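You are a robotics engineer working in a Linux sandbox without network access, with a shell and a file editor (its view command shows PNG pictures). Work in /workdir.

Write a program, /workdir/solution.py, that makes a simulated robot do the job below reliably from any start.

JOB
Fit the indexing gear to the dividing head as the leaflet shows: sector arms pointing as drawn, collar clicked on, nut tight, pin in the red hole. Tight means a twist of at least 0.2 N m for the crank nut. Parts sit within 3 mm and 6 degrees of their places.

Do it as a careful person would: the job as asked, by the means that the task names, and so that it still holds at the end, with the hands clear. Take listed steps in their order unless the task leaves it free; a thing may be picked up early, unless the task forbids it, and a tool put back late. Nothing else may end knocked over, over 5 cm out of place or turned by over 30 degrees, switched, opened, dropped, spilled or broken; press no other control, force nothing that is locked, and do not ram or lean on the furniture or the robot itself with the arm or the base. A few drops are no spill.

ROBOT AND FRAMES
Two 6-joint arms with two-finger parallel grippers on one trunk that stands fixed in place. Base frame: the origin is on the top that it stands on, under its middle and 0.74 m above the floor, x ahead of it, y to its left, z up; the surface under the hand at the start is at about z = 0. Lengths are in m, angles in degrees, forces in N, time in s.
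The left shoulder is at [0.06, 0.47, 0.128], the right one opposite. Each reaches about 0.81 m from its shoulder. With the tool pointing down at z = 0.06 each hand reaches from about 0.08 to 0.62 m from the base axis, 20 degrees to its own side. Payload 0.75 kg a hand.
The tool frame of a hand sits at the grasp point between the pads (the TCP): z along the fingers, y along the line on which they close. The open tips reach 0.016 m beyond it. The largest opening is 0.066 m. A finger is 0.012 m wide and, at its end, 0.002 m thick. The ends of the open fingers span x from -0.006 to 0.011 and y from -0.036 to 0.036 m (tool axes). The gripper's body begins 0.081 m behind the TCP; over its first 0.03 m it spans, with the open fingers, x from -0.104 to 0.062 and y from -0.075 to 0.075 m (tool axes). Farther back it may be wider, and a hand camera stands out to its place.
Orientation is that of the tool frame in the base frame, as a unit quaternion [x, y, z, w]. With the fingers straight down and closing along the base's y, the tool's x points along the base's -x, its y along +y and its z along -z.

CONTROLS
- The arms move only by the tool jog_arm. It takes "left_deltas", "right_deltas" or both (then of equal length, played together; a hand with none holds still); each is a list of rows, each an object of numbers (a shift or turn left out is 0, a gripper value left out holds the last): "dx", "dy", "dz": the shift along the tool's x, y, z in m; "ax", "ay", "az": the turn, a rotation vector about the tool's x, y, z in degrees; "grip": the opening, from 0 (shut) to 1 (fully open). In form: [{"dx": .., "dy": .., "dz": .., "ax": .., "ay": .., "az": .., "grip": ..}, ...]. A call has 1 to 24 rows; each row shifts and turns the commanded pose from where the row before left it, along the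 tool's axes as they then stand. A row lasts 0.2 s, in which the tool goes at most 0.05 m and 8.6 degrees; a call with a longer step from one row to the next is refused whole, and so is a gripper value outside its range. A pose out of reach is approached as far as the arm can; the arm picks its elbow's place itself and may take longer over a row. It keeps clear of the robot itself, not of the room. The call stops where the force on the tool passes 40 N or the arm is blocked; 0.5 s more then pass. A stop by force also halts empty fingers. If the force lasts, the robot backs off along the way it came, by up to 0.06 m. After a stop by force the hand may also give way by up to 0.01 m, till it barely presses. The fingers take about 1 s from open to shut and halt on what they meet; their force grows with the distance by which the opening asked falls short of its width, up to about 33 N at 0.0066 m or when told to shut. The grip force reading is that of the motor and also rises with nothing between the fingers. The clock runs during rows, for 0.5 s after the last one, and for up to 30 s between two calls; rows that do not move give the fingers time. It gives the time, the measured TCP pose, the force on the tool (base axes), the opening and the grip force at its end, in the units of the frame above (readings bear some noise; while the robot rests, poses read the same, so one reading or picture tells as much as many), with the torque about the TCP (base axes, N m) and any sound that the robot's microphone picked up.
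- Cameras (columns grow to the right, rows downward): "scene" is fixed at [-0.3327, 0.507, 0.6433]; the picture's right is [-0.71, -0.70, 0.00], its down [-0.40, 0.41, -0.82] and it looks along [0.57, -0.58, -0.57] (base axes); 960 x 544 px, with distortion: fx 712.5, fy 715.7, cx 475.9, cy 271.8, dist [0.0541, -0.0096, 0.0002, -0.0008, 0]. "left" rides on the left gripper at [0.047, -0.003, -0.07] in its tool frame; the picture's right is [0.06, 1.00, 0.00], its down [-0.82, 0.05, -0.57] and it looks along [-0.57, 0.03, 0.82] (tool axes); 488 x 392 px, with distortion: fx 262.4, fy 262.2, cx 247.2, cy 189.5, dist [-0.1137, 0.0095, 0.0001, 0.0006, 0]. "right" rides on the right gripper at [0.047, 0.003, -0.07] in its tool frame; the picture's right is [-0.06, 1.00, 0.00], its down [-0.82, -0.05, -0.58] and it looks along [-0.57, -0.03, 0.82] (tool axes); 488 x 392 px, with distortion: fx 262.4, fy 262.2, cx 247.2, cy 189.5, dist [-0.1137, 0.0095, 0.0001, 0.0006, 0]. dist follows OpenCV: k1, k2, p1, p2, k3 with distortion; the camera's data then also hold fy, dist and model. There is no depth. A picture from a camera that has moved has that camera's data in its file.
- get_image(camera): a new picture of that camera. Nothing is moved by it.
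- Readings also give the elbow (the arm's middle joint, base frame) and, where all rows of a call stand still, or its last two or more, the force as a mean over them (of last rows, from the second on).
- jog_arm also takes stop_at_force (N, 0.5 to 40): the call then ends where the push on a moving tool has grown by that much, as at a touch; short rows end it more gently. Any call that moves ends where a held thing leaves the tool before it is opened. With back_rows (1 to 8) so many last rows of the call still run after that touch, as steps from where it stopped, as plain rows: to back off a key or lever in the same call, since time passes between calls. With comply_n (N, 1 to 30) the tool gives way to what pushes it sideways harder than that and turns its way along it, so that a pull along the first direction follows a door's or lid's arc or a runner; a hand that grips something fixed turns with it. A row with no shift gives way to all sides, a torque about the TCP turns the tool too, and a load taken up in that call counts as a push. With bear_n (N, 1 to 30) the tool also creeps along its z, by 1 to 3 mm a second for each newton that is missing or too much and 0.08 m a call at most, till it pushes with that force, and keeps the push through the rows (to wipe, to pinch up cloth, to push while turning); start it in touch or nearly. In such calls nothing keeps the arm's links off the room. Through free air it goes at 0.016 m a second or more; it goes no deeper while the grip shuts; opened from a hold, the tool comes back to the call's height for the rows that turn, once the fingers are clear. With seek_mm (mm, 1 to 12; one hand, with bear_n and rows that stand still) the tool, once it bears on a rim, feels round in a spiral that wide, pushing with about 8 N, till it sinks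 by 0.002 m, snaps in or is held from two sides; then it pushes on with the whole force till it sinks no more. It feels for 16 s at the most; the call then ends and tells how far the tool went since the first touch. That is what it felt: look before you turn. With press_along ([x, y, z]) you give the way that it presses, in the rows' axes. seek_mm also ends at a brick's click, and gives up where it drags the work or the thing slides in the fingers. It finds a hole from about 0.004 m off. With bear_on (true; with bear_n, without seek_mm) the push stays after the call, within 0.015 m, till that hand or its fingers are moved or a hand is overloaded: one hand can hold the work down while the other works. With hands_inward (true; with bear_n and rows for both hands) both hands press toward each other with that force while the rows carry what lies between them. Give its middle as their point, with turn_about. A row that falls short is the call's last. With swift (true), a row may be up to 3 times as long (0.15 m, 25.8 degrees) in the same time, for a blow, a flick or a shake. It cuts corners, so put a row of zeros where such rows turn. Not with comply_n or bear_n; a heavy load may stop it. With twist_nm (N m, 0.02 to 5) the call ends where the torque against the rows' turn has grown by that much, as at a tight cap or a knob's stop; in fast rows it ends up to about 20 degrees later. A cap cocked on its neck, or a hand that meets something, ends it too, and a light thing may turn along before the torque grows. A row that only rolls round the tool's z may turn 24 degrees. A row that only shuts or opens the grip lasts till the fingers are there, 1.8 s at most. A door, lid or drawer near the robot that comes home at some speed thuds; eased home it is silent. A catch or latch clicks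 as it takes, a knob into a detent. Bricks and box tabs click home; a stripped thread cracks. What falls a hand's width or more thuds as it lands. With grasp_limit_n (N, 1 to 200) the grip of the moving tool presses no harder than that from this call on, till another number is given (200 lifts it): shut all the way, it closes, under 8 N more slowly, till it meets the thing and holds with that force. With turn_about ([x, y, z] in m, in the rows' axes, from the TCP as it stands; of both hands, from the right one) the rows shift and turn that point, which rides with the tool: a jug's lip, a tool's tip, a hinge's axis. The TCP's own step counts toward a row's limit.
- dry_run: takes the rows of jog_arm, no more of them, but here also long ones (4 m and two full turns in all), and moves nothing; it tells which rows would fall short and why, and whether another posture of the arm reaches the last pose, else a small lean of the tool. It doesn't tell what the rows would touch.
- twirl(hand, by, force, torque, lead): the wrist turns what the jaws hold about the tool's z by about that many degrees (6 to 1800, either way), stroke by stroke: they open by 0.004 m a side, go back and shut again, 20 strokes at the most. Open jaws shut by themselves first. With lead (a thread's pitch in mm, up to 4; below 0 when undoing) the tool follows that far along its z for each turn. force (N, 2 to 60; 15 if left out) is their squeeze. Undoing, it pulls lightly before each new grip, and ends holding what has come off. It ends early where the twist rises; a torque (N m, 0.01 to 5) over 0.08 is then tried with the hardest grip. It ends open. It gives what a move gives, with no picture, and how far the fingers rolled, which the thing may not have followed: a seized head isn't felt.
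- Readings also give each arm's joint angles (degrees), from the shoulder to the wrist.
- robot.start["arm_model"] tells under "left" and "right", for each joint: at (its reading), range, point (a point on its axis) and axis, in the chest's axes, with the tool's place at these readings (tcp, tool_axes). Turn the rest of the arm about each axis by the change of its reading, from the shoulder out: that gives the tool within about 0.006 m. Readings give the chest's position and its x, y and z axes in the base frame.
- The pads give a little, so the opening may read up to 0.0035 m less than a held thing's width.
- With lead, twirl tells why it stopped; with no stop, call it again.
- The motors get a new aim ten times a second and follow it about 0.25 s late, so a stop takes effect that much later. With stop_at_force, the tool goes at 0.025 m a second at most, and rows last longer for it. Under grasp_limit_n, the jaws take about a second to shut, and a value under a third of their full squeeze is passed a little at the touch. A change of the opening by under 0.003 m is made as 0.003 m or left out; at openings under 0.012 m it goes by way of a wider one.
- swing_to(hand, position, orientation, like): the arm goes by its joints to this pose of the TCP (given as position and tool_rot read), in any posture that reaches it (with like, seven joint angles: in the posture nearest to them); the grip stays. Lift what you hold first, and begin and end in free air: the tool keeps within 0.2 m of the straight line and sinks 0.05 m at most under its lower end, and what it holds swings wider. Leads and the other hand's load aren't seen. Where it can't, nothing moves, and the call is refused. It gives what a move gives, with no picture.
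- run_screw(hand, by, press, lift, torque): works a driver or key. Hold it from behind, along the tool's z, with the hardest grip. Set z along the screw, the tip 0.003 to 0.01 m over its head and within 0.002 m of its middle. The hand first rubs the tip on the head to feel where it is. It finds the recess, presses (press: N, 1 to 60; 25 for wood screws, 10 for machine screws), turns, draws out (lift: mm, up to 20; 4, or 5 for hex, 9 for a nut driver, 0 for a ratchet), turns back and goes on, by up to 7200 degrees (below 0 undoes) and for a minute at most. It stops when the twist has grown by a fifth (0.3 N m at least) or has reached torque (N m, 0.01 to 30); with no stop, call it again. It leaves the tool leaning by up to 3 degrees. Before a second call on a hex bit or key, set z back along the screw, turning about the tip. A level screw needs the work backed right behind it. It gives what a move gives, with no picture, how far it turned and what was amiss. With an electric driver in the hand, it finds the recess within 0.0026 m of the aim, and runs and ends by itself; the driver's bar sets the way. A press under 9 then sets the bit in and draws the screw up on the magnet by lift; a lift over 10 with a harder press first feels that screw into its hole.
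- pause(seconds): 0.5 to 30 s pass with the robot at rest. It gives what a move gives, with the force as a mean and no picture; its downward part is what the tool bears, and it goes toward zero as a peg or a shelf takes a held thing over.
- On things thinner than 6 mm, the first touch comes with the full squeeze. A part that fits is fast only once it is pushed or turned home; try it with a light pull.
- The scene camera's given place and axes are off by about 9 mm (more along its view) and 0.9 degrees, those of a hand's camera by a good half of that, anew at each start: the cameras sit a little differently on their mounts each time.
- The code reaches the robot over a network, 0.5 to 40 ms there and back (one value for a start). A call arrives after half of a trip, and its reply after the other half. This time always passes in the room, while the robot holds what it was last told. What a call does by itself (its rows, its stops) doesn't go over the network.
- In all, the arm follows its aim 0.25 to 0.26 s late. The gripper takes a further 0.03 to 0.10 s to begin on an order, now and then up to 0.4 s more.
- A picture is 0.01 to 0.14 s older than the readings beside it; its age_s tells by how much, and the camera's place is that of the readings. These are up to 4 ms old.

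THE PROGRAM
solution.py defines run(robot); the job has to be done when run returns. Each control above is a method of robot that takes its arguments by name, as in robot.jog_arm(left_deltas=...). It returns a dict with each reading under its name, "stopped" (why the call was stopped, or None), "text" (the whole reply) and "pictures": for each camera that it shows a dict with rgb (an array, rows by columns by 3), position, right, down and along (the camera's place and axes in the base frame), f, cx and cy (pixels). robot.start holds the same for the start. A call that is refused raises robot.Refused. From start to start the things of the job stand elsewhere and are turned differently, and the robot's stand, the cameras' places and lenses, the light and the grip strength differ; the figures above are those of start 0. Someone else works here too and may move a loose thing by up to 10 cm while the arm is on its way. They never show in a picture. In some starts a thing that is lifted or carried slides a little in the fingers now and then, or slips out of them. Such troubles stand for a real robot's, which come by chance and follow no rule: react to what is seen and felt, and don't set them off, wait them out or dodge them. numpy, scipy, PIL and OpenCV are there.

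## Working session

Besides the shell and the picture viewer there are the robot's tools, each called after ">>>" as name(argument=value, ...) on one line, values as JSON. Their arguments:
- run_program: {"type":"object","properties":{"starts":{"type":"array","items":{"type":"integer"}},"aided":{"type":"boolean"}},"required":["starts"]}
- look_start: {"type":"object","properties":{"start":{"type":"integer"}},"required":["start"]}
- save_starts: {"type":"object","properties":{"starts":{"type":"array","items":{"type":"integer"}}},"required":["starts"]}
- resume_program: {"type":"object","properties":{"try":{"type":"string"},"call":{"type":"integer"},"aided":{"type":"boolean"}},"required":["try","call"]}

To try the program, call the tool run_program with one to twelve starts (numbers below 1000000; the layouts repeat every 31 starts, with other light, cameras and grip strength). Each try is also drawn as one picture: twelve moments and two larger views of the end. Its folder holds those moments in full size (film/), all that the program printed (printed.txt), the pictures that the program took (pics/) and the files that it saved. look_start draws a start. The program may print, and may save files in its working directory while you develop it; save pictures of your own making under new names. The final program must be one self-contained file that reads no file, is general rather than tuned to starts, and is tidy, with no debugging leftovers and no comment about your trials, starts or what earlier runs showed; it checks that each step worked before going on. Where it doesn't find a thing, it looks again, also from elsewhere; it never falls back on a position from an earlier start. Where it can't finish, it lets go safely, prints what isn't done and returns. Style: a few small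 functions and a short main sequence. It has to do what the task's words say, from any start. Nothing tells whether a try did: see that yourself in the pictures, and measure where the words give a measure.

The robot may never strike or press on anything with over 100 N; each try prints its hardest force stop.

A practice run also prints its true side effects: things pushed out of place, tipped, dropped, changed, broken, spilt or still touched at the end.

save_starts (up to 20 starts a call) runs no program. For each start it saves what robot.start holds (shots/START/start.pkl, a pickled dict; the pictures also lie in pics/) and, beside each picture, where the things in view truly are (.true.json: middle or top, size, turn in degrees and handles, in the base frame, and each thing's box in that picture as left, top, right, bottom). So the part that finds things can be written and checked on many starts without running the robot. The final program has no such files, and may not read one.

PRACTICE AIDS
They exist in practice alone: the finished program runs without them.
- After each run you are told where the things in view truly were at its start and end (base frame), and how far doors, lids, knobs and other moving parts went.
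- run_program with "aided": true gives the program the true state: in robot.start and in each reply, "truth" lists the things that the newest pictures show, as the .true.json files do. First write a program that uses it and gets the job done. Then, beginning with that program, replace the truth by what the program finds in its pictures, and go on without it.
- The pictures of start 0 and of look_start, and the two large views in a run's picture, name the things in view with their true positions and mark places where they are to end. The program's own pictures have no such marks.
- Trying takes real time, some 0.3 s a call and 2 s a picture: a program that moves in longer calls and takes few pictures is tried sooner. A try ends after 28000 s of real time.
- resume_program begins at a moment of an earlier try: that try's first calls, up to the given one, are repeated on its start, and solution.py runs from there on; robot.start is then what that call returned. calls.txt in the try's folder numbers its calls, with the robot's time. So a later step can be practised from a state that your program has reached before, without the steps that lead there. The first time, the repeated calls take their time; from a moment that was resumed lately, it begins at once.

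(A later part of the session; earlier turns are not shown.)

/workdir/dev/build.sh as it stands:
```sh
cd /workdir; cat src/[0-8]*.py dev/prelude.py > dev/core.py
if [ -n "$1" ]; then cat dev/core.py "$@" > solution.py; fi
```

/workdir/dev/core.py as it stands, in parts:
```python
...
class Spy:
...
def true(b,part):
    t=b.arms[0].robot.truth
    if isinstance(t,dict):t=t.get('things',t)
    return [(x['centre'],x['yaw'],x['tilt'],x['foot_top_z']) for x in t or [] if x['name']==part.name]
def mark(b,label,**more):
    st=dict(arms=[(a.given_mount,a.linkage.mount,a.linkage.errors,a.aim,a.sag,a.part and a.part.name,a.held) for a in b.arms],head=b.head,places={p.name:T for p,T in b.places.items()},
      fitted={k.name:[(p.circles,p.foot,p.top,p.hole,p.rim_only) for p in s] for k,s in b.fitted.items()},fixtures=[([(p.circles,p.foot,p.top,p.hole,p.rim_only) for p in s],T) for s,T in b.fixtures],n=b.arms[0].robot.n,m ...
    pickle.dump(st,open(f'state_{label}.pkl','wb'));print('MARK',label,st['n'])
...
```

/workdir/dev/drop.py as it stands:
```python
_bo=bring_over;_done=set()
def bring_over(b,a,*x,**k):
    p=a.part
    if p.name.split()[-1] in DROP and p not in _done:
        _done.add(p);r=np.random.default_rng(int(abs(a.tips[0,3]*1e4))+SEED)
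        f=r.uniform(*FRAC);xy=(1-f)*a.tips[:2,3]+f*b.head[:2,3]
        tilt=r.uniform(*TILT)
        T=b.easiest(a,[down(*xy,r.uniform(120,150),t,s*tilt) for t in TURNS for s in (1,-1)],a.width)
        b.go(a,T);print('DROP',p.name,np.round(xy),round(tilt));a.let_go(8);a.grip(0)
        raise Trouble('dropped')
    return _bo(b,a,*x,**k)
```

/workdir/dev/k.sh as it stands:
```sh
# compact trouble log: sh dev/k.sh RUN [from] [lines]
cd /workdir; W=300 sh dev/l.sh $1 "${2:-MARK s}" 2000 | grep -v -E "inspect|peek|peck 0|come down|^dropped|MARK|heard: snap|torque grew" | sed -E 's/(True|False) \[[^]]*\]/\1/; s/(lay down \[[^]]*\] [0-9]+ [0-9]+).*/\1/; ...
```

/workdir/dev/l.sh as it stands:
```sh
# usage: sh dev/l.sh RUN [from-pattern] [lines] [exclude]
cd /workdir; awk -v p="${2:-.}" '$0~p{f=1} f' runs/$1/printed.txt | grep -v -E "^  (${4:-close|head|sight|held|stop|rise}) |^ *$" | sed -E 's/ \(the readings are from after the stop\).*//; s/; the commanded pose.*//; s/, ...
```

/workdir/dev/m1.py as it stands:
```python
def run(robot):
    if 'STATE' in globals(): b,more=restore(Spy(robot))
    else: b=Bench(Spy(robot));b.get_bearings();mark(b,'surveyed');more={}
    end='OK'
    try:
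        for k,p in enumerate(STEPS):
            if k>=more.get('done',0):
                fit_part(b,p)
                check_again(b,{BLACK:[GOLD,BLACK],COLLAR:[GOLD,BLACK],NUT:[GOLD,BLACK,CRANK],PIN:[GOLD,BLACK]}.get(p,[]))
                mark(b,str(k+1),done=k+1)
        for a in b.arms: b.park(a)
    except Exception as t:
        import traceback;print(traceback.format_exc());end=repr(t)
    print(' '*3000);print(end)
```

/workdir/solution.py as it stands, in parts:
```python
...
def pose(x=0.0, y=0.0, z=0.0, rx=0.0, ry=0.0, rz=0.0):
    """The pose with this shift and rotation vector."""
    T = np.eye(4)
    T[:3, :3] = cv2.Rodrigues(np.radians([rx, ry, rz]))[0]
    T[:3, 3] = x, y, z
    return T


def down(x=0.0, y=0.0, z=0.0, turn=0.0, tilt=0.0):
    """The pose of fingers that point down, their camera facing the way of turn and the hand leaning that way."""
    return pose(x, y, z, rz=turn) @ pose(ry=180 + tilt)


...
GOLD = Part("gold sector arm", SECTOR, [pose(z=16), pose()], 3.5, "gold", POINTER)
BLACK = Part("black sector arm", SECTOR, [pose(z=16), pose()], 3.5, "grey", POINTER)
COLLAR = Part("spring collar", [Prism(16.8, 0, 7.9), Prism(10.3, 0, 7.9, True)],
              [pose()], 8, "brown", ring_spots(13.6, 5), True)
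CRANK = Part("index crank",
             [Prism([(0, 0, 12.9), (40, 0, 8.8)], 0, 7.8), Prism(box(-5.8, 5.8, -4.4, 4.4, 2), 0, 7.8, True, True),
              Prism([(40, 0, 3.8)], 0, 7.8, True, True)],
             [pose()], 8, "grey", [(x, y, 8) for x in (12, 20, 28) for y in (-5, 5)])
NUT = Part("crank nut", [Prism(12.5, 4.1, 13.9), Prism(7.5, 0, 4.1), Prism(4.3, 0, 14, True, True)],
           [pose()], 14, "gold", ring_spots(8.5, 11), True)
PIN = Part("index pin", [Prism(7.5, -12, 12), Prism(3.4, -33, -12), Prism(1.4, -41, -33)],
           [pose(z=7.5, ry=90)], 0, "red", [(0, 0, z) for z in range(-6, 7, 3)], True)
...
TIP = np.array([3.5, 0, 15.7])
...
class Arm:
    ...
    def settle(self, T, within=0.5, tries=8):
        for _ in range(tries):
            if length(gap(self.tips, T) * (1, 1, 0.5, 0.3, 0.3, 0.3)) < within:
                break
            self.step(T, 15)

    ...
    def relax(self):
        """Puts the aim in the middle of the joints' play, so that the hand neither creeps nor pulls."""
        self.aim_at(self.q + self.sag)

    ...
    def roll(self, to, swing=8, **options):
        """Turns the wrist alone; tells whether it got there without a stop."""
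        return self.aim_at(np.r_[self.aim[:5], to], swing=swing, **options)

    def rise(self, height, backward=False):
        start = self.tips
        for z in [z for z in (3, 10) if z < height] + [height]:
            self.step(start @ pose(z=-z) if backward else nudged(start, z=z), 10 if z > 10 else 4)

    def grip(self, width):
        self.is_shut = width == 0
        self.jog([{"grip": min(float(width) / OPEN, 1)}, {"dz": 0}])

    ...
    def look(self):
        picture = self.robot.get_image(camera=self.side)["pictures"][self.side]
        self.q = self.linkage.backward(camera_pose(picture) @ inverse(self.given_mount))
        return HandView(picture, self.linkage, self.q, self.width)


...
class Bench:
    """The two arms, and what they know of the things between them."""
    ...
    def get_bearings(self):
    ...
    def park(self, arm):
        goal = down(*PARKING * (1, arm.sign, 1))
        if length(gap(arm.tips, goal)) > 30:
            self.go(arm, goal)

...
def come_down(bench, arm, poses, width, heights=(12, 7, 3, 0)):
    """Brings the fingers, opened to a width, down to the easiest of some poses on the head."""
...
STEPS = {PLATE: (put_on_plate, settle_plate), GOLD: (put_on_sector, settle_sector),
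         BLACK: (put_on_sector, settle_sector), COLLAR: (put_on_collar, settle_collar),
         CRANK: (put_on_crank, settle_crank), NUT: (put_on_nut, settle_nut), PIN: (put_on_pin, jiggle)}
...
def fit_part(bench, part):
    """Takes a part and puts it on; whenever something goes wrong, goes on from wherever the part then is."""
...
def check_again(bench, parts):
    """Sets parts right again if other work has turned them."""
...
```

>>> run_program(starts=[310,311,313,314,317,321,324,327,330,332])

```text
start 310: the program ran to its end; ended at 1314 s after 687 calls; force stops 1, the hardest at 40 N; side effects: none; picture: runs/049_start310/film.png
truly, at the start (base frame, m): index plate middle [0.275, 0.201, 0.027], turned -17.0 degrees; gold sector arm middle [0.323, -0.137, 0.022], turned -106.0 degrees; black sector arm middle [0.301, -0.214, 0.022], turned -106.0 degrees; index crank middle [0.345, 0.005, 0.004], turned 87.0 degrees; index pin middle [0.107, -0.005, 0.008], turned -148.0 degrees; spring collar middle [0.175, 0.25, 0.004], turned 20.0 degrees; crank nut middle [0.08, 0.123, 0.007], turned -113.0 degrees; disc rest middle [0.275, 0.201, 0.012], turned -52.0 degrees; arm rest middle [0.313, -0.172, 0.008], turned -106.0 degrees; leaflet middle [0.522, 0.043, 0.133], turned -88.0 degrees; pin block middle [0.11, -0.3, 0.015], turned -90.0 degrees
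truly, at the end (base frame, m): index plate middle [0.19, 0.01, 0.059], turned -90.0 degrees; gold sector arm middle [0.18, 0.0, 0.067], turned -135.0 degrees; black sector arm middle [0.18, 0.019, 0.071], turned 136.0 degrees; index crank middle [0.19, -0.008, 0.082], turned -90.0 degrees; index pin middle [0.19, -0.03, 0.083], turned -105.0 degrees; spring collar middle [0.19, 0.01, 0.074], turned -3.0 degrees; crank nut middle [0.19, 0.01, 0.093], turned -9.0 degrees; pin block middle [0.11, -0.3, 0.015], turned -90.0 degrees; disc rest middle [0.275, 0.201, 0.012], turned -52.0 degrees; arm rest middle [0.318, -0.168, 0.008], turned -105.0 degrees; leaflet middle [0.522, 0.043, 0.133], turned -88.0 degrees
the left arm was stopped on its way
The indexing gear is fitted.

start 311: the program ran to its end; ended at 1198 s after 629 calls; force stops 0; side effects: none; picture: runs/049_start311/film.png
truly, at the start (base frame, m): index plate middle [0.209, 0.21, 0.027], turned -93.0 degrees; gold sector arm middle [0.283, -0.129, 0.022], turned -91.0 degrees; black sector arm middle [0.282, -0.209, 0.022], turned -91.0 degrees; index crank middle [0.203, -0.369, 0.004], turned -28.0 degrees; index pin middle [0.304, -0.029, 0.008], turned -44.0 degrees; spring collar middle [0.23, 0.32, 0.004], turned -86.0 degrees; crank nut middle [0.275, 0.04, 0.007], turned -145.0 degrees; arm rest middle [0.282, -0.166, 0.008], turned -91.0 degrees; leaflet middle [0.467, 0.041, 0.133], turned -88.0 degrees; disc rest middle [0.209, 0.21, 0.012], turned -128.0 degrees; pin block middle [0.11, -0.3, 0.015], turned -90.0 degrees
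truly, at the end (base frame, m): index plate middle [0.19, 0.01, 0.059], turned -90.0 degrees; gold sector arm middle [0.18, 0.0, 0.067], turned -134.0 degrees; black sector arm middle [0.18, 0.019, 0.071], turned 136.0 degrees; index crank middle [0.19, -0.008, 0.082], turned -91.0 degrees; index pin middle [0.189, -0.03, 0.083], turned -165.0 degrees; spring collar middle [0.19, 0.01, 0.074], turned -128.0 degrees; crank nut middle [0.19, 0.01, 0.093], turned 103.0 degrees; pin block middle [0.11, -0.3, 0.015], turned -90.0 degrees; disc rest middle [0.209, 0.21, 0.012], turned -128.0 degrees; arm rest middle [0.283, -0.164, 0.008], turned -91.0 degrees; leaflet middle [0.467, 0.041, 0.133], turned -88.0 degrees
The indexing gear is fitted.

start 313: the program ran to its end; ended at 1320 s after 681 calls; force stops 0; side effects: none; picture: runs/049_start313/film.png
truly, at the start (base frame, m): index plate middle [0.236, 0.185, 0.027], turned -71.0 degrees; gold sector arm middle [0.268, -0.123, 0.022], turned -57.0 degrees; black sector arm middle [0.311, -0.191, 0.022], turned -57.0 degrees; index crank middle [0.292, -0.002, 0.004], turned -163.0 degrees; index pin middle [0.274, -0.35, 0.008], turned -40.0 degrees; spring collar middle [0.228, 0.351, 0.004], turned -49.0 degrees; crank nut middle [0.159, 0.298, 0.007], turned -55.0 degrees; leaflet middle [0.469, -0.098, 0.133], turned -93.0 degrees; arm rest middle [0.287, -0.154, 0.008], turned -57.0 degrees; disc rest middle [0.236, 0.185, 0.012], turned -106.0 degrees; pin block middle [0.11, -0.3, 0.015], turned -90.0 degrees
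truly, at the end (base frame, m): index plate middle [0.19, 0.01, 0.059], turned -91.0 degrees; gold sector arm middle [0.18, 0.0, 0.067], turned -137.0 degrees; black sector arm middle [0.181, 0.02, 0.071], turned 133.0 degrees; index crank middle [0.189, -0.008, 0.082], turned -92.0 degrees; index pin middle [0.189, -0.03, 0.083], turned -105.0 degrees; spring collar middle [0.19, 0.01, 0.074], turned -110.0 degrees; crank nut middle [0.19, 0.01, 0.093], turned -84.0 degrees; pin block middle [0.11, -0.3, 0.015], turned -90.0 degrees; disc rest middle [0.236, 0.185, 0.012], turned -106.0 degrees; arm rest middle [0.287, -0.154, 0.008], turned -57.0 degrees; leaflet middle [0.469, -0.098, 0.133], turned -93.0 degrees
the black sector arm slipped out of the fingers
the crank nut is not where it was
The indexing gear is fitted.

start 314: the program ran to its end; ended at 1175 s after 609 calls; force stops 0; side effects: none; picture: runs/049_start314/film.png
truly, at the start (base frame, m): index plate middle [0.314, 0.237, 0.027], turned -79.0 degrees; gold sector arm middle [0.291, -0.232, 0.022], turned -70.0 degrees; black sector arm middle [0.319, -0.307, 0.022], turned -70.0 degrees; index crank middle [0.078, -0.108, 0.004], turned -99.0 degrees; index pin middle [0.214, -0.167, 0.008], turned 141.0 degrees; spring collar middle [0.359, 0.08, 0.004], turned 15.0 degrees; crank nut middle [0.048, 0.165, 0.007], turned -54.0 degrees; arm rest middle [0.304, -0.266, 0.008], turned -70.0 degrees; disc rest middle [0.314, 0.237, 0.012], turned -114.0 degrees; leaflet middle [0.505, 0.073, 0.133], turned -88.0 degrees; pin block middle [0.11, -0.3, 0.015], turned -90.0 degrees
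truly, at the end (base frame, m): index plate middle [0.19, 0.01, 0.059], turned -91.0 degrees; gold sector arm middle [0.18, 0.0, 0.067], turned -136.0 degrees; black sector arm middle [0.181, 0.02, 0.071], turned 134.0 degrees; index crank middle [0.19, -0.008, 0.082], turned -91.0 degrees; index pin middle [0.189, -0.03, 0.083], turned 105.0 degrees; spring collar middle [0.19, 0.01, 0.074], turned -26.0 degrees; crank nut middle [0.19, 0.01, 0.093], turned -38.0 degrees; arm rest middle [0.306, -0.262, 0.008], turned -70.0 degrees; disc rest middle [0.314, 0.237, 0.012], turned -114.0 degrees; pin block middle [0.11, -0.3, 0.015], turned -90.0 degrees; leaflet middle [0.505, 0.073, 0.133], turned -88.0 degrees
the index pin is not where it was
The indexing gear is fitted.

start 317: the program ran to its end; ended at 1310 s after 685 calls; force stops 0; side effects: none; picture: runs/049_start317/film.png
truly, at the start (base frame, m): index plate middle [0.212, 0.227, 0.027], turned -87.0 degrees; gold sector arm middle [0.18, -0.12, 0.022], turned -76.0 degrees; black sector arm middle [0.2, -0.197, 0.022], turned -76.0 degrees; index crank middle [0.265, 0.093, 0.004], turned 123.0 degrees; index pin middle [0.044, -0.238, 0.008], turned -167.0 degrees; spring collar middle [0.301, 0.258, 0.004], turned 173.0 degrees; crank nut middle [0.037, 0.226, 0.007], turned 108.0 degrees; leaflet middle [0.472, 0.022, 0.133], turned -81.0 degrees; disc rest middle [0.212, 0.227, 0.012], turned -122.0 degrees; arm rest middle [0.189, -0.155, 0.008], turned -76.0 degrees; pin block middle [0.11, -0.3, 0.015], turned -90.0 degrees
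truly, at the end (base frame, m): index plate middle [0.19, 0.01, 0.059], turned -89.0 degrees; gold sector arm middle [0.181, 0.0, 0.067], turned -134.0 degrees; black sector arm middle [0.181, 0.02, 0.071], turned 136.0 degrees; index crank middle [0.191, -0.008, 0.082], turned -88.0 degrees; index pin middle [0.191, -0.03, 0.083], turned 120.0 degrees; spring collar middle [0.19, 0.01, 0.074], turned 134.0 degrees; crank nut middle [0.19, 0.01, 0.093], turned 114.0 degrees; disc rest middle [0.212, 0.227, 0.012], turned -122.0 degrees; pin block middle [0.11, -0.3, 0.015], turned -90.0 degrees; arm rest middle [0.191, -0.151, 0.008], turned -75.0 degrees
the spring collar is not where it was
The indexing gear is fitted.

start 321: the program ran to its end; ended at 1314 s after 678 calls; force stops 0; side effects: none; picture: runs/049_start321/film.png
truly, at the start (base frame, m): index plate middle [0.155, 0.264, 0.027], turned -25.0 degrees; gold sector arm middle [0.202, -0.126, 0.022], turned -77.0 degrees; black sector arm middle [0.22, -0.204, 0.022], turned -77.0 degrees; index crank middle [0.05, -0.178, 0.004], turned 102.0 degrees; index pin middle [0.149, -0.074, 0.008], turned -66.0 degrees; spring collar middle [0.085, 0.071, 0.004], turned -82.0 degrees; crank nut middle [0.213, 0.135, 0.007], turned 7.0 degrees; leaflet middle [0.487, 0.027, 0.133], turned -87.0 degrees; arm rest middle [0.211, -0.162, 0.008], turned -77.0 degrees; disc rest middle [0.155, 0.264, 0.012], turned -60.0 degrees; pin block middle [0.11, -0.3, 0.015], turned -90.0 degrees
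truly, at the end (base frame, m): index plate middle [0.19, 0.01, 0.059], turned -91.0 degrees; gold sector arm middle [0.18, 0.001, 0.067], turned -135.0 degrees; black sector arm middle [0.18, 0.019, 0.071], turned 135.0 degrees; index crank middle [0.19, -0.008, 0.082], turned -92.0 degrees; index pin middle [0.189, -0.03, 0.083], turned 106.0 degrees; spring collar middle [0.19, 0.01, 0.074], turned -166.0 degrees; crank nut middle [0.19, 0.01, 0.093], turned -23.0 degrees; pin block middle [0.11, -0.3, 0.015], turned -90.0 degrees; disc rest middle [0.155, 0.264, 0.012], turned -60.0 degrees; arm rest middle [0.211, -0.164, 0.008], turned -77.0 degrees; leaflet middle [0.487, 0.027, 0.133], turned -87.0 degrees
the black sector arm slipped out of the fingers
The indexing gear is fitted.

start 324: the program ran to its end; ended at 1190 s after 604 calls; force stops 0; side effects: none; picture: runs/049_start324/film.png
truly, at the start (base frame, m): index plate middle [0.315, 0.153, 0.027], turned -81.0 degrees; gold sector arm middle [0.266, -0.223, 0.022], turned -70.0 degrees; black sector arm middle [0.293, -0.298, 0.022], turned -70.0 degrees; index crank middle [0.017, -0.306, 0.004], turned -97.0 degrees; index pin middle [0.035, -0.096, 0.008], turned -4.0 degrees; spring collar middle [0.304, 0.02, 0.004], turned 16.0 degrees; crank nut middle [0.183, 0.119, 0.007], turned 95.0 degrees; arm rest middle [0.278, -0.257, 0.008], turned -70.0 degrees; disc rest middle [0.315, 0.153, 0.012], turned -116.0 degrees; leaflet middle [0.515, 0.118, 0.133], turned -90.0 degrees; pin block middle [0.11, -0.3, 0.015], turned -90.0 degrees
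truly, at the end (base frame, m): index plate middle [0.19, 0.01, 0.059], turned -91.0 degrees; gold sector arm middle [0.18, 0.001, 0.067], turned -135.0 degrees; black sector arm middle [0.18, 0.02, 0.071], turned 135.0 degrees; index crank middle [0.19, -0.008, 0.082], turned -91.0 degrees; index pin middle [0.189, -0.03, 0.083], turned -90.0 degrees; spring collar middle [0.19, 0.01, 0.074], turned -41.0 degrees; crank nut middle [0.19, 0.01, 0.093], turned 37.0 degrees; arm rest middle [0.279, -0.254, 0.008], turned -70.0 degrees; pin block middle [0.11, -0.3, 0.015], turned -90.0 degrees; disc rest middle [0.315, 0.153, 0.012], turned -115.0 degrees; leaflet middle [0.515, 0.118, 0.133], turned -90.0 degrees
The indexing gear is fitted.

start 327: the program ran to its end; ended at 1217 s after 639 calls; force stops 0; side effects: none; picture: runs/049_start327/film.png
truly, at the start (base frame, m): index plate middle [0.207, 0.205, 0.027], turned -34.0 degrees; gold sector arm middle [0.238, -0.224, 0.022], turned -103.0 degrees; black sector arm middle [0.22, -0.302, 0.022], turned -103.0 degrees; index pin middle [0.073, -0.178, 0.017], turned 85.0 degrees; spring collar middle [0.285, 0.088, 0.004], turned -94.0 degrees; crank nut middle [0.027, 0.241, 0.007], turned -146.0 degrees; disc rest middle [0.207, 0.205, 0.012], turned -69.0 degrees; leaflet middle [0.503, -0.005, 0.133], turned -83.0 degrees; arm rest middle [0.229, -0.259, 0.008], turned -103.0 degrees; pin block middle [0.11, -0.3, 0.015], turned -90.0 degrees
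truly, at the end (base frame, m): index plate middle [0.19, 0.01, 0.059], turned -89.0 degrees; gold sector arm middle [0.18, 0.0, 0.067], turned -134.0 degrees; black sector arm middle [0.18, 0.02, 0.071], turned 136.0 degrees; index crank middle [0.19, -0.008, 0.082], turned -90.0 degrees; index pin middle [0.19, -0.03, 0.083], turned -101.0 degrees; spring collar middle [0.19, 0.01, 0.074], turned -122.0 degrees; crank nut middle [0.19, 0.01, 0.093], turned -112.0 degrees; arm rest middle [0.234, -0.256, 0.008], turned -102.0 degrees; pin block middle [0.11, -0.3, 0.015], turned -90.0 degrees; disc rest middle [0.207, 0.205, 0.012], turned -69.0 degrees
The indexing gear is fitted.

start 330: the program ran to its end; ended at 1358 s after 690 calls; force stops 0; side effects: none; picture: runs/049_start330/film.png
truly, at the start (base frame, m): index plate middle [0.308, 0.15, 0.027], turned -23.0 degrees; gold sector arm middle [0.35, -0.196, 0.022], turned -97.0 degrees; black sector arm middle [0.34, -0.275, 0.022], turned -97.0 degrees; index crank middle [0.318, -0.05, 0.004], turned -10.0 degrees; index pin middle [0.221, -0.133, 0.008], turned -125.0 degrees; spring collar middle [0.326, 0.046, 0.004], turned -98.0 degrees; crank nut middle [0.108, 0.115, 0.007], turned -79.0 degrees; leaflet middle [0.494, 0.115, 0.133], turned -93.0 degrees; disc rest middle [0.308, 0.15, 0.012], turned -58.0 degrees; arm rest middle [0.345, -0.232, 0.008], turned -97.0 degrees; pin block middle [0.11, -0.3, 0.015], turned -90.0 degrees
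truly, at the end (base frame, m): index plate middle [0.19, 0.01, 0.059], turned -90.0 degrees; gold sector arm middle [0.18, 0.0, 0.067], turned -135.0 degrees; black sector arm middle [0.18, 0.02, 0.071], turned 135.0 degrees; index crank middle [0.19, -0.008, 0.082], turned -91.0 degrees; index pin middle [0.189, -0.03, 0.083], turned 50.0 degrees; spring collar middle [0.19, 0.01, 0.074], turned -118.0 degrees; crank nut middle [0.19, 0.01, 0.093], turned 71.0 degrees; arm rest middle [0.345, -0.232, 0.008], turned -97.0 degrees; pin block middle [0.11, -0.3, 0.015], turned -90.0 degrees; disc rest middle [0.308, 0.15, 0.012], turned -58.0 degrees; leaflet middle [0.494, 0.115, 0.133], turned -93.0 degrees
the gold sector arm slipped out of the fingers
the spring collar slipped out of the fingers
The indexing gear is fitted.

start 332: the program ran to its end; ended at 1258 s after 648 calls; force stops 0; side effects: none; picture: runs/049_start332/film.png
truly, at the start (base frame, m): index plate middle [0.286, 0.243, 0.027], turned -88.0 degrees; gold sector arm middle [0.158, -0.131, 0.022], turned -65.0 degrees; black sector arm middle [0.193, -0.203, 0.022], turned -65.0 degrees; index crank middle [0.065, -0.227, 0.004], turned -30.0 degrees; index pin middle [0.285, -0.034, 0.008], turned 3.0 degrees; spring collar middle [0.037, 0.192, 0.004], turned 19.0 degrees; crank nut middle [0.092, 0.228, 0.007], turned -157.0 degrees; leaflet middle [0.47, -0.058, 0.133], turned -101.0 degrees; disc rest middle [0.286, 0.243, 0.012], turned -123.0 degrees; arm rest middle [0.174, -0.164, 0.008], turned -65.0 degrees; pin block middle [0.11, -0.3, 0.015], turned -90.0 degrees
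truly, at the end (base frame, m): index plate middle [0.19, 0.01, 0.059], turned -90.0 degrees; gold sector arm middle [0.18, 0.001, 0.067], turned -135.0 degrees; black sector arm middle [0.18, 0.019, 0.071], turned 135.0 degrees; index crank middle [0.19, -0.008, 0.082], turned -90.0 degrees; index pin middle [0.19, -0.03, 0.083], turned -105.0 degrees; spring collar middle [0.19, 0.01, 0.074], turned 26.0 degrees; crank nut middle [0.19, 0.01, 0.093], turned -133.0 degrees; disc rest middle [0.286, 0.243, 0.012], turned -123.0 degrees; pin block middle [0.11, -0.3, 0.015], turned -90.0 degrees; arm rest middle [0.175, -0.164, 0.008], turned -63.0 degrees; leaflet middle [0.47, -0.058, 0.133], turned -101.0 degrees
The indexing gear is fitted.
```

```bash
cd /workdir && cp solution.py good_049.py; ls runs/049_start310/pics | tail -4; cat > /tmp/t.py <<'E'
import cv2,glob,numpy as np
out=[]
for s in (310,311,313,314,317,321,324,327,330,332):
    f=sorted(glob.glob(f'runs/049_start{s}/pics/*.png'))
    im=cv2.imread(f[-2])[20:290,110:380];im=np.uint8(255*np.clip(im/np.percentile(im,99.5),0,1)**.7)
    im=cv2.resize(im,(300,300),interpolation=cv2.INTER_CUBIC);cv2.putText(im,str(s),(4,18),0,.6,(0,0,255),2);out.append(im)
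cv2.imwrite('dev/a.png',np.vstack([np.hstack(out[:5]),np.hstack(out[5:])]))
E
python3 /tmp/t.py
```

```text
738_left.json
738_left.png
742_left.json
742_left.png
```

View /workdir/dev/a.png

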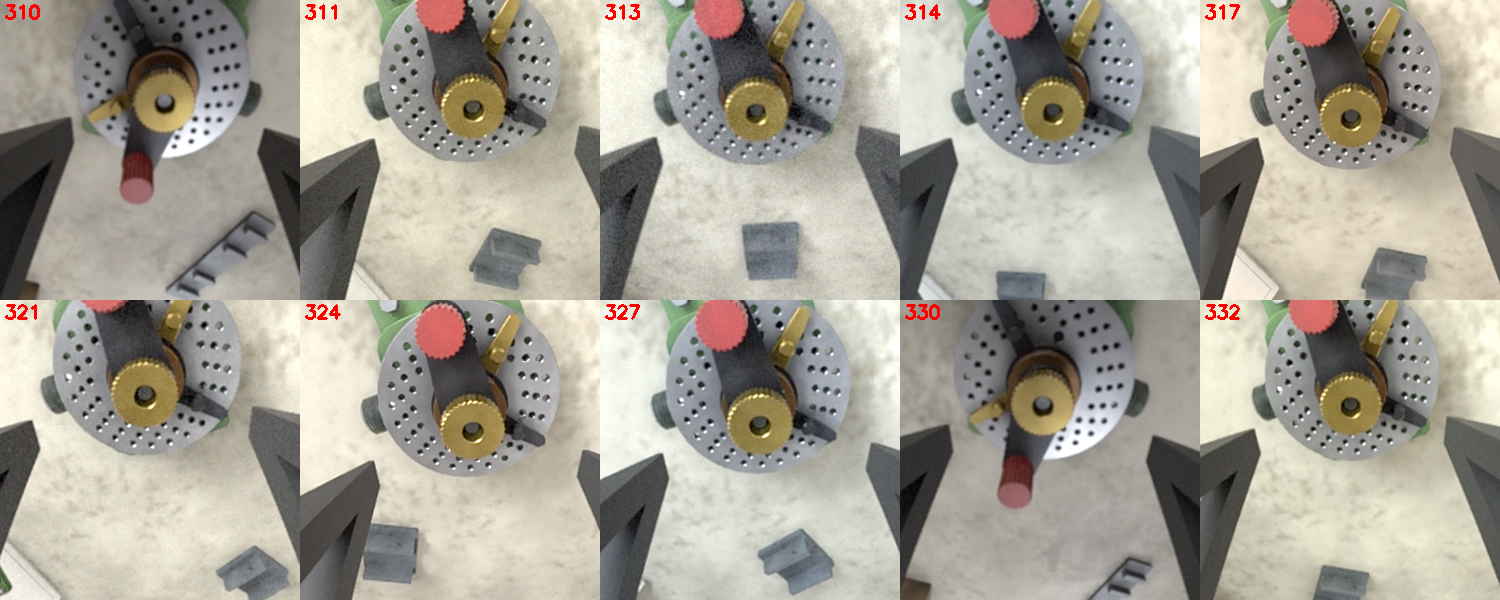

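```bash
cd /workdir && cat > dev/tight.py <<'E'
_run=run
def probe(b):
    a=b.busy;z=89.5
    goal=come_down(b,a,[down(0,0,z,t)@pose(TIP[0]) for t in (0,180)],40,(24,16,8,3,0));a.settle(goal,0.9,4);a.relax()
    yaw=lambda:(a.look(),true(b,NUT)[0][1])[1]
    y0=yaw();a.grip(0);a.roll(a.aim[5]-0.6);t0=a.twist;out=[]
    for k in range(5):
        a.roll(a.aim[5]+0.9);out.append((a.twist,yaw()-y0))
    a.roll(a.q[5]);a.grip(40);a.rise(45)
    return f'width {a.width:.0f} t0 {t0} (twist, nut turned) {out}'
def run(robot):
    b=Bench(Spy(robot));b.get_bearings();mark(b,'surveyed');end='OK'
    try:
        for k,p in enumerate(STEPS):
            fit_part(b,p);check_again(b,{BLACK:[GOLD,BLACK],COLLAR:[GOLD,BLACK],NUT:[GOLD,BLACK,CRANK],PIN:[GOLD,BLACK]}.get(p,[]));mark(b,str(k+1),done=k+1)
        end+=' '+probe(b)
        for a in b.arms: b.park(a)
    except Exception as t:
        import traceback;print(traceback.format_exc());end+=repr(t)
    print(' '*3000);print(end)
E
sh dev/build.sh /tmp/d.py dev/drop.py dev/m1.py dev/tight.py; cat /tmp/d.py
```

```text
DROP=('plate','arm','collar','crank','nut','pin');SEED=0;FRAC=(0.2,0.75);TILT=(20,65)
```

>>> run_program(starts=[55,56,57,58,59,60], aided=true)

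```text
start 55: the program ran to its end; ended at 257 s after 140 calls; force stops 0; side effects: dv plate is still touched; picture: runs/050_start55/film.png
truly, at the start (base frame, m): index plate middle [0.275, 0.133, 0.027], turned -77.0 degrees; gold sector arm middle [0.348, -0.211, 0.022], turned -85.0 degrees; black sector arm middle [0.354, -0.29, 0.022], turned -85.0 degrees; index crank middle [0.102, -0.094, 0.004], turned 172.0 degrees; index pin middle [0.22, -0.213, 0.008], turned -144.0 degrees; spring collar middle [0.352, -0.006, 0.004], turned 1.0 degrees; crank nut middle [0.145, 0.133, 0.007], turned -169.0 degrees; leaflet middle [0.511, -0.04, 0.133], turned -93.0 degrees; arm rest middle [0.351, -0.247, 0.008], turned -85.0 degrees; disc rest middle [0.275, 0.133, 0.012], turned -112.0 degrees; pin block middle [0.11, -0.3, 0.015], turned -90.0 degrees
truly, at the end (base frame, m): index plate middle [0.219, -0.003, 0.196], turned -139.0 degrees; gold sector arm middle [0.348, -0.211, 0.022], turned -85.0 degrees; black sector arm middle [0.354, -0.29, 0.022], turned -85.0 degrees; index crank middle [0.102, -0.094, 0.004], turned 172.0 degrees; index pin middle [0.22, -0.213, 0.008], turned -144.0 degrees; spring collar middle [0.352, -0.006, 0.004], turned 1.0 degrees; crank nut middle [0.145, 0.133, 0.007], turned -169.0 degrees; disc rest middle [0.279, 0.14, 0.012], turned -102.0 degrees; leaflet middle [0.511, -0.04, 0.133], turned -93.0 degrees; arm rest middle [0.351, -0.247, 0.008], turned -85.0 degrees; pin block middle [0.11, -0.3, 0.015], turned -90.0 degrees
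                                                                                                                                                                                                                                                                                                                                                                                                                                                                                                                                                                                                                                                                                                                                                                                                                                                                                                                                                                                                                                                                                                                                                                                                                                                                                                                                                                                                                                                                                                                                                                                                                                                                                                                                                                                                                                                                                                                                                                                                                                                                                                                                                                                                                                                                                                                                                                                                                                                                                                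                                                  
OKTrouble('the index plate could not be put on')

start 56: the program ran to its end; ended at 1030 s after 536 calls; force stops 0; side effects: none; picture: runs/050_start56/film.png
truly, at the start (base frame, m): index plate middle [0.211, 0.154, 0.027], turned -27.0 degrees; gold sector arm middle [0.315, -0.199, 0.022], turned -92.0 degrees; black sector arm middle [0.313, -0.279, 0.022], turned -92.0 degrees; index crank middle [0.128, -0.143, 0.004], turned 58.0 degrees; index pin middle [0.04, -0.233, 0.008], turned -65.0 degrees; spring collar middle [0.052, 0.176, 0.004], turned -57.0 degrees; crank nut middle [0.338, -0.057, 0.007], turned -104.0 degrees; disc rest middle [0.211, 0.154, 0.012], turned -62.0 degrees; leaflet middle [0.512, -0.067, 0.133], turned -94.0 degrees; arm rest middle [0.314, -0.235, 0.008], turned -92.0 degrees; pin block middle [0.11, -0.3, 0.015], turned -90.0 degrees
truly, at the end (base frame, m): index plate middle [0.19, 0.01, 0.059], turned -90.0 degrees; gold sector arm middle [0.18, 0.001, 0.067], turned -136.0 degrees; black sector arm middle [0.181, 0.02, 0.071], turned 133.0 degrees; index crank middle [0.128, -0.143, 0.004], turned 58.0 degrees; index pin middle [0.04, -0.233, 0.008], turned -65.0 degrees; spring collar middle [-0.018, 0.062, 0.004], turned -151.0 degrees; crank nut middle [0.338, -0.057, 0.007], turned -104.0 degrees; disc rest middle [0.21, 0.157, 0.012], turned -58.0 degrees; arm rest middle [0.317, -0.234, 0.008], turned -91.0 degrees; pin block middle [0.11, -0.3, 0.015], turned -90.0 degrees; leaflet middle [0.512, -0.067, 0.133], turned -94.0 degrees
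                                                                                                                                                                                                                                                                                                                                                                                                                                                                                                                                                                                                                                                                                                                                                                                                                                                                                                                                                                                                                                                                                                                                                                                                                                                                                                                                                                                                                                                                                                                                                                                                                                                                                                                                                                                                                                                                                                                                                                                                                                                                                                                                                                                                                                                                                                                                                                                                                                                                                                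                                                
OKTrouble('the spring collar could not be put on')

start 57: the program ran to its end; ended at 1750 s after 968 calls; force stops 0; side effects: none; picture: runs/050_start57/film.png
truly, at the start (base frame, m): index plate middle [0.197, 0.252, 0.027], turned -56.0 degrees; gold sector arm middle [0.2, -0.142, 0.022], turned -66.0 degrees; black sector arm middle [0.233, -0.215, 0.022], turned -66.0 degrees; index crank middle [0.059, -0.115, 0.004], turned 57.0 degrees; index pin middle [0.348, -0.269, 0.008], turned -40.0 degrees; spring collar middle [0.29, 0.158, 0.004], turned 54.0 degrees; crank nut middle [0.175, 0.122, 0.007], turned -32.0 degrees; leaflet middle [0.443, 0.085, 0.133], turned -93.0 degrees; arm rest middle [0.215, -0.175, 0.008], turned -66.0 degrees; disc rest middle [0.197, 0.252, 0.012], turned -91.0 degrees; pin block middle [0.11, -0.3, 0.015], turned -90.0 degrees
truly, at the end (base frame, m): index plate middle [0.19, 0.01, 0.059], turned -91.0 degrees; gold sector arm middle [0.18, 0.001, 0.067], turned -136.0 degrees; black sector arm middle [0.18, 0.02, 0.071], turned 135.0 degrees; index crank middle [0.19, -0.008, 0.082], turned -91.0 degrees; index pin middle [0.348, -0.269, 0.008], turned -40.0 degrees; spring collar middle [0.19, 0.01, 0.074], turned -45.0 degrees; crank nut middle [0.103, 0.098, 0.007], turned 142.0 degrees; disc rest middle [0.197, 0.252, 0.012], turned -91.0 degrees; pin block middle [0.11, -0.3, 0.015], turned -90.0 degrees; arm rest middle [0.216, -0.174, 0.008], turned -66.0 degrees; leaflet middle [0.443, 0.085, 0.133], turned -93.0 degrees
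                                                                                                                                                                                                                                                                                                                                                                                                                                                                                                                                                                                                                                                                                                                                                                                                                                                                                                                                                                                                                                                                                                                                                                                                                                                                                                                                                                                                                                                                                                                                                                                                                                                                                                                                                                                                                                                                                                                                                                                                                                                                                                                                                                                                                                                                                                                                                                                                                                                                                                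                                                    
OKTrouble('the crank nut could not be put on')

start 58: the program ran to its end; ended at 1639 s after 873 calls; force stops 0; side effects: none; picture: runs/050_start58/film.png
truly, at the start (base frame, m): index plate middle [0.154, 0.275, 0.027], turned -17.0 degrees; gold sector arm middle [0.317, -0.111, 0.022], turned -75.0 degrees; black sector arm middle [0.338, -0.188, 0.022], turned -75.0 degrees; index crank middle [0.317, 0.014, 0.004], turned 91.0 degrees; index pin middle [0.226, -0.153, 0.008], turned 154.0 degrees; spring collar middle [0.008, 0.129, 0.004], turned 120.0 degrees; crank nut middle [0.185, 0.183, 0.007], turned 162.0 degrees; leaflet middle [0.484, 0.116, 0.133], turned -88.0 degrees; arm rest middle [0.327, -0.146, 0.008], turned -75.0 degrees; disc rest middle [0.154, 0.275, 0.012], turned -52.0 degrees; pin block middle [0.11, -0.3, 0.015], turned -90.0 degrees
truly, at the end (base frame, m): 
                                                                                                                                                                                                                                                                                                                                                                                                                                                                                                                                                                                                                                                                                                                                                                                                                                                                                                                                                                                                                                                                                                                                                                                                                                                                                                                                                                                                                                         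                                                                                                                                                                                                                                                                                                                                                                                                                                                                                                                                                                                                                                                                                                                                                                                                                                                                                                                                                                                                                                                                                                           
OKTrouble('the crank nut could not be put on')

start 59: the program ran to its end; ended at 1895 s after 1041 calls; force stops 0; side effects: none; picture: runs/050_start59/film.png
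truly, at the start (base frame, m): index plate middle [0.165, 0.21, 0.027], turned -41.0 degrees; gold sector arm middle [0.183, -0.121, 0.022], turned -86.0 degrees; black sector arm middle [0.188, -0.201, 0.022], turned -86.0 degrees; index crank middle [0.048, -0.165, 0.004], turned 21.0 degrees; index pin middle [0.042, -0.099, 0.008], turned 129.0 degrees; spring collar middle [0.289, 0.295, 0.004], turned 78.0 degrees; crank nut middle [0.053, 0.307, 0.007], turned -36.0 degrees; leaflet middle [0.419, 0.023, 0.133], turned -91.0 degrees; arm rest middle [0.185, -0.158, 0.008], turned -86.0 degrees; disc rest middle [0.165, 0.21, 0.012], turned -76.0 degrees; pin block middle [0.06, -0.3, 0.015], turned -90.0 degrees
truly, at the end (base frame, m): index plate middle [0.14, 0.01, 0.059], turned -90.0 degrees; gold sector arm middle [0.131, 0.0, 0.067], turned -134.0 degrees; black sector arm middle [0.13, 0.019, 0.071], turned 136.0 degrees; index crank middle [0.14, -0.008, 0.082], turned -90.0 degrees; index pin middle [0.057, -0.119, 0.008], turned -51.0 degrees; spring collar middle [0.14, 0.01, 0.074], turned -60.0 degrees; crank nut middle [-0.016, 0.254, 0.007], turned 72.0 degrees; disc rest middle [0.166, 0.21, 0.012], turned -76.0 degrees; pin block middle [0.06, -0.3, 0.015], turned -90.0 degrees; arm rest middle [0.186, -0.159, 0.008], turned -86.0 degrees
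                                                                                                                                                                                                                                                                                                                                                                                                                                                                                                                                                                                                                                                                                                                                                                                                                                                                                                                                                                                                                                                                                                                                                                                                                                                                                                                                                                                                                                                                                                                                                                                                                                                                                                                                                                                                                                                                                                                                                                                                                                                                                                                                                                                                                                                                                                                                                                                                                                                                                                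                                                    
OKTrouble('the crank nut could not be put on')

start 60: the program ran to its end; ended at 3081 s after 1617 calls; force stops 0; side effects: none; picture: runs/050_start60/film.png
truly, at the start (base frame, m): index plate middle [0.209, 0.168, 0.027], turned -64.0 degrees; gold sector arm middle [0.279, -0.101, 0.022], turned -109.0 degrees; black sector arm middle [0.253, -0.177, 0.022], turned -109.0 degrees; index crank middle [0.313, -0.314, 0.004], turned 141.0 degrees; index pin middle [0.006, -0.195, 0.008], turned 73.0 degrees; spring collar middle [0.287, 0.151, 0.004], turned -78.0 degrees; crank nut middle [0.207, 0.312, 0.007], turned -112.0 degrees; leaflet middle [0.473, 0.089, 0.133], turned -99.0 degrees; disc rest middle [0.209, 0.168, 0.012], turned -99.0 degrees; arm rest middle [0.267, -0.136, 0.008], turned -109.0 degrees; pin block middle [0.11, -0.3, 0.015], turned -90.0 degrees
truly, at the end (base frame, m): index plate middle [0.19, 0.01, 0.059], turned -89.0 degrees; gold sector arm middle [0.18, 0.0, 0.067], turned -135.0 degrees; black sector arm middle [0.181, 0.02, 0.071], turned 135.0 degrees; index crank middle [0.19, -0.008, 0.082], turned -91.0 degrees; index pin middle [0.19, -0.03, 0.083], turned 81.0 degrees; spring collar middle [0.19, 0.01, 0.074], turned 171.0 degrees; crank nut middle [0.19, 0.01, 0.093], turned -4.0 degrees; pin block middle [0.11, -0.3, 0.015], turned -90.0 degrees; disc rest middle [0.211, 0.173, 0.012], turned -100.0 degrees; arm rest middle [0.266, -0.131, 0.008], turned -110.0 degrees; leaflet middle [0.473, 0.089, 0.133], turned -99.0 degrees
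                                                                                                                                                                                                                                                                                                                                                                                                                                                                                                                                                                                                                                                                                                                                                                                                                                                                                                                                                                                                                                                                                                                                                                                                                                                                                                                                                                                                                                                                                                                                                                                                                                                                                                                                                                                                                                                                                                                                                                                                                                                                                                                                                                                                                                                                                                                                                                                                                                                                                        
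OK width 40 t0 -0.11 (twist, nut turned) [(0.11, 0.0), (0.24, 0.0), (0.26, 0.0), (0.24, 0.0), (0.26, 0.0)]
```

```bash
cd /workdir && cp good_049.py solution.py
```

```text
(no output)
```

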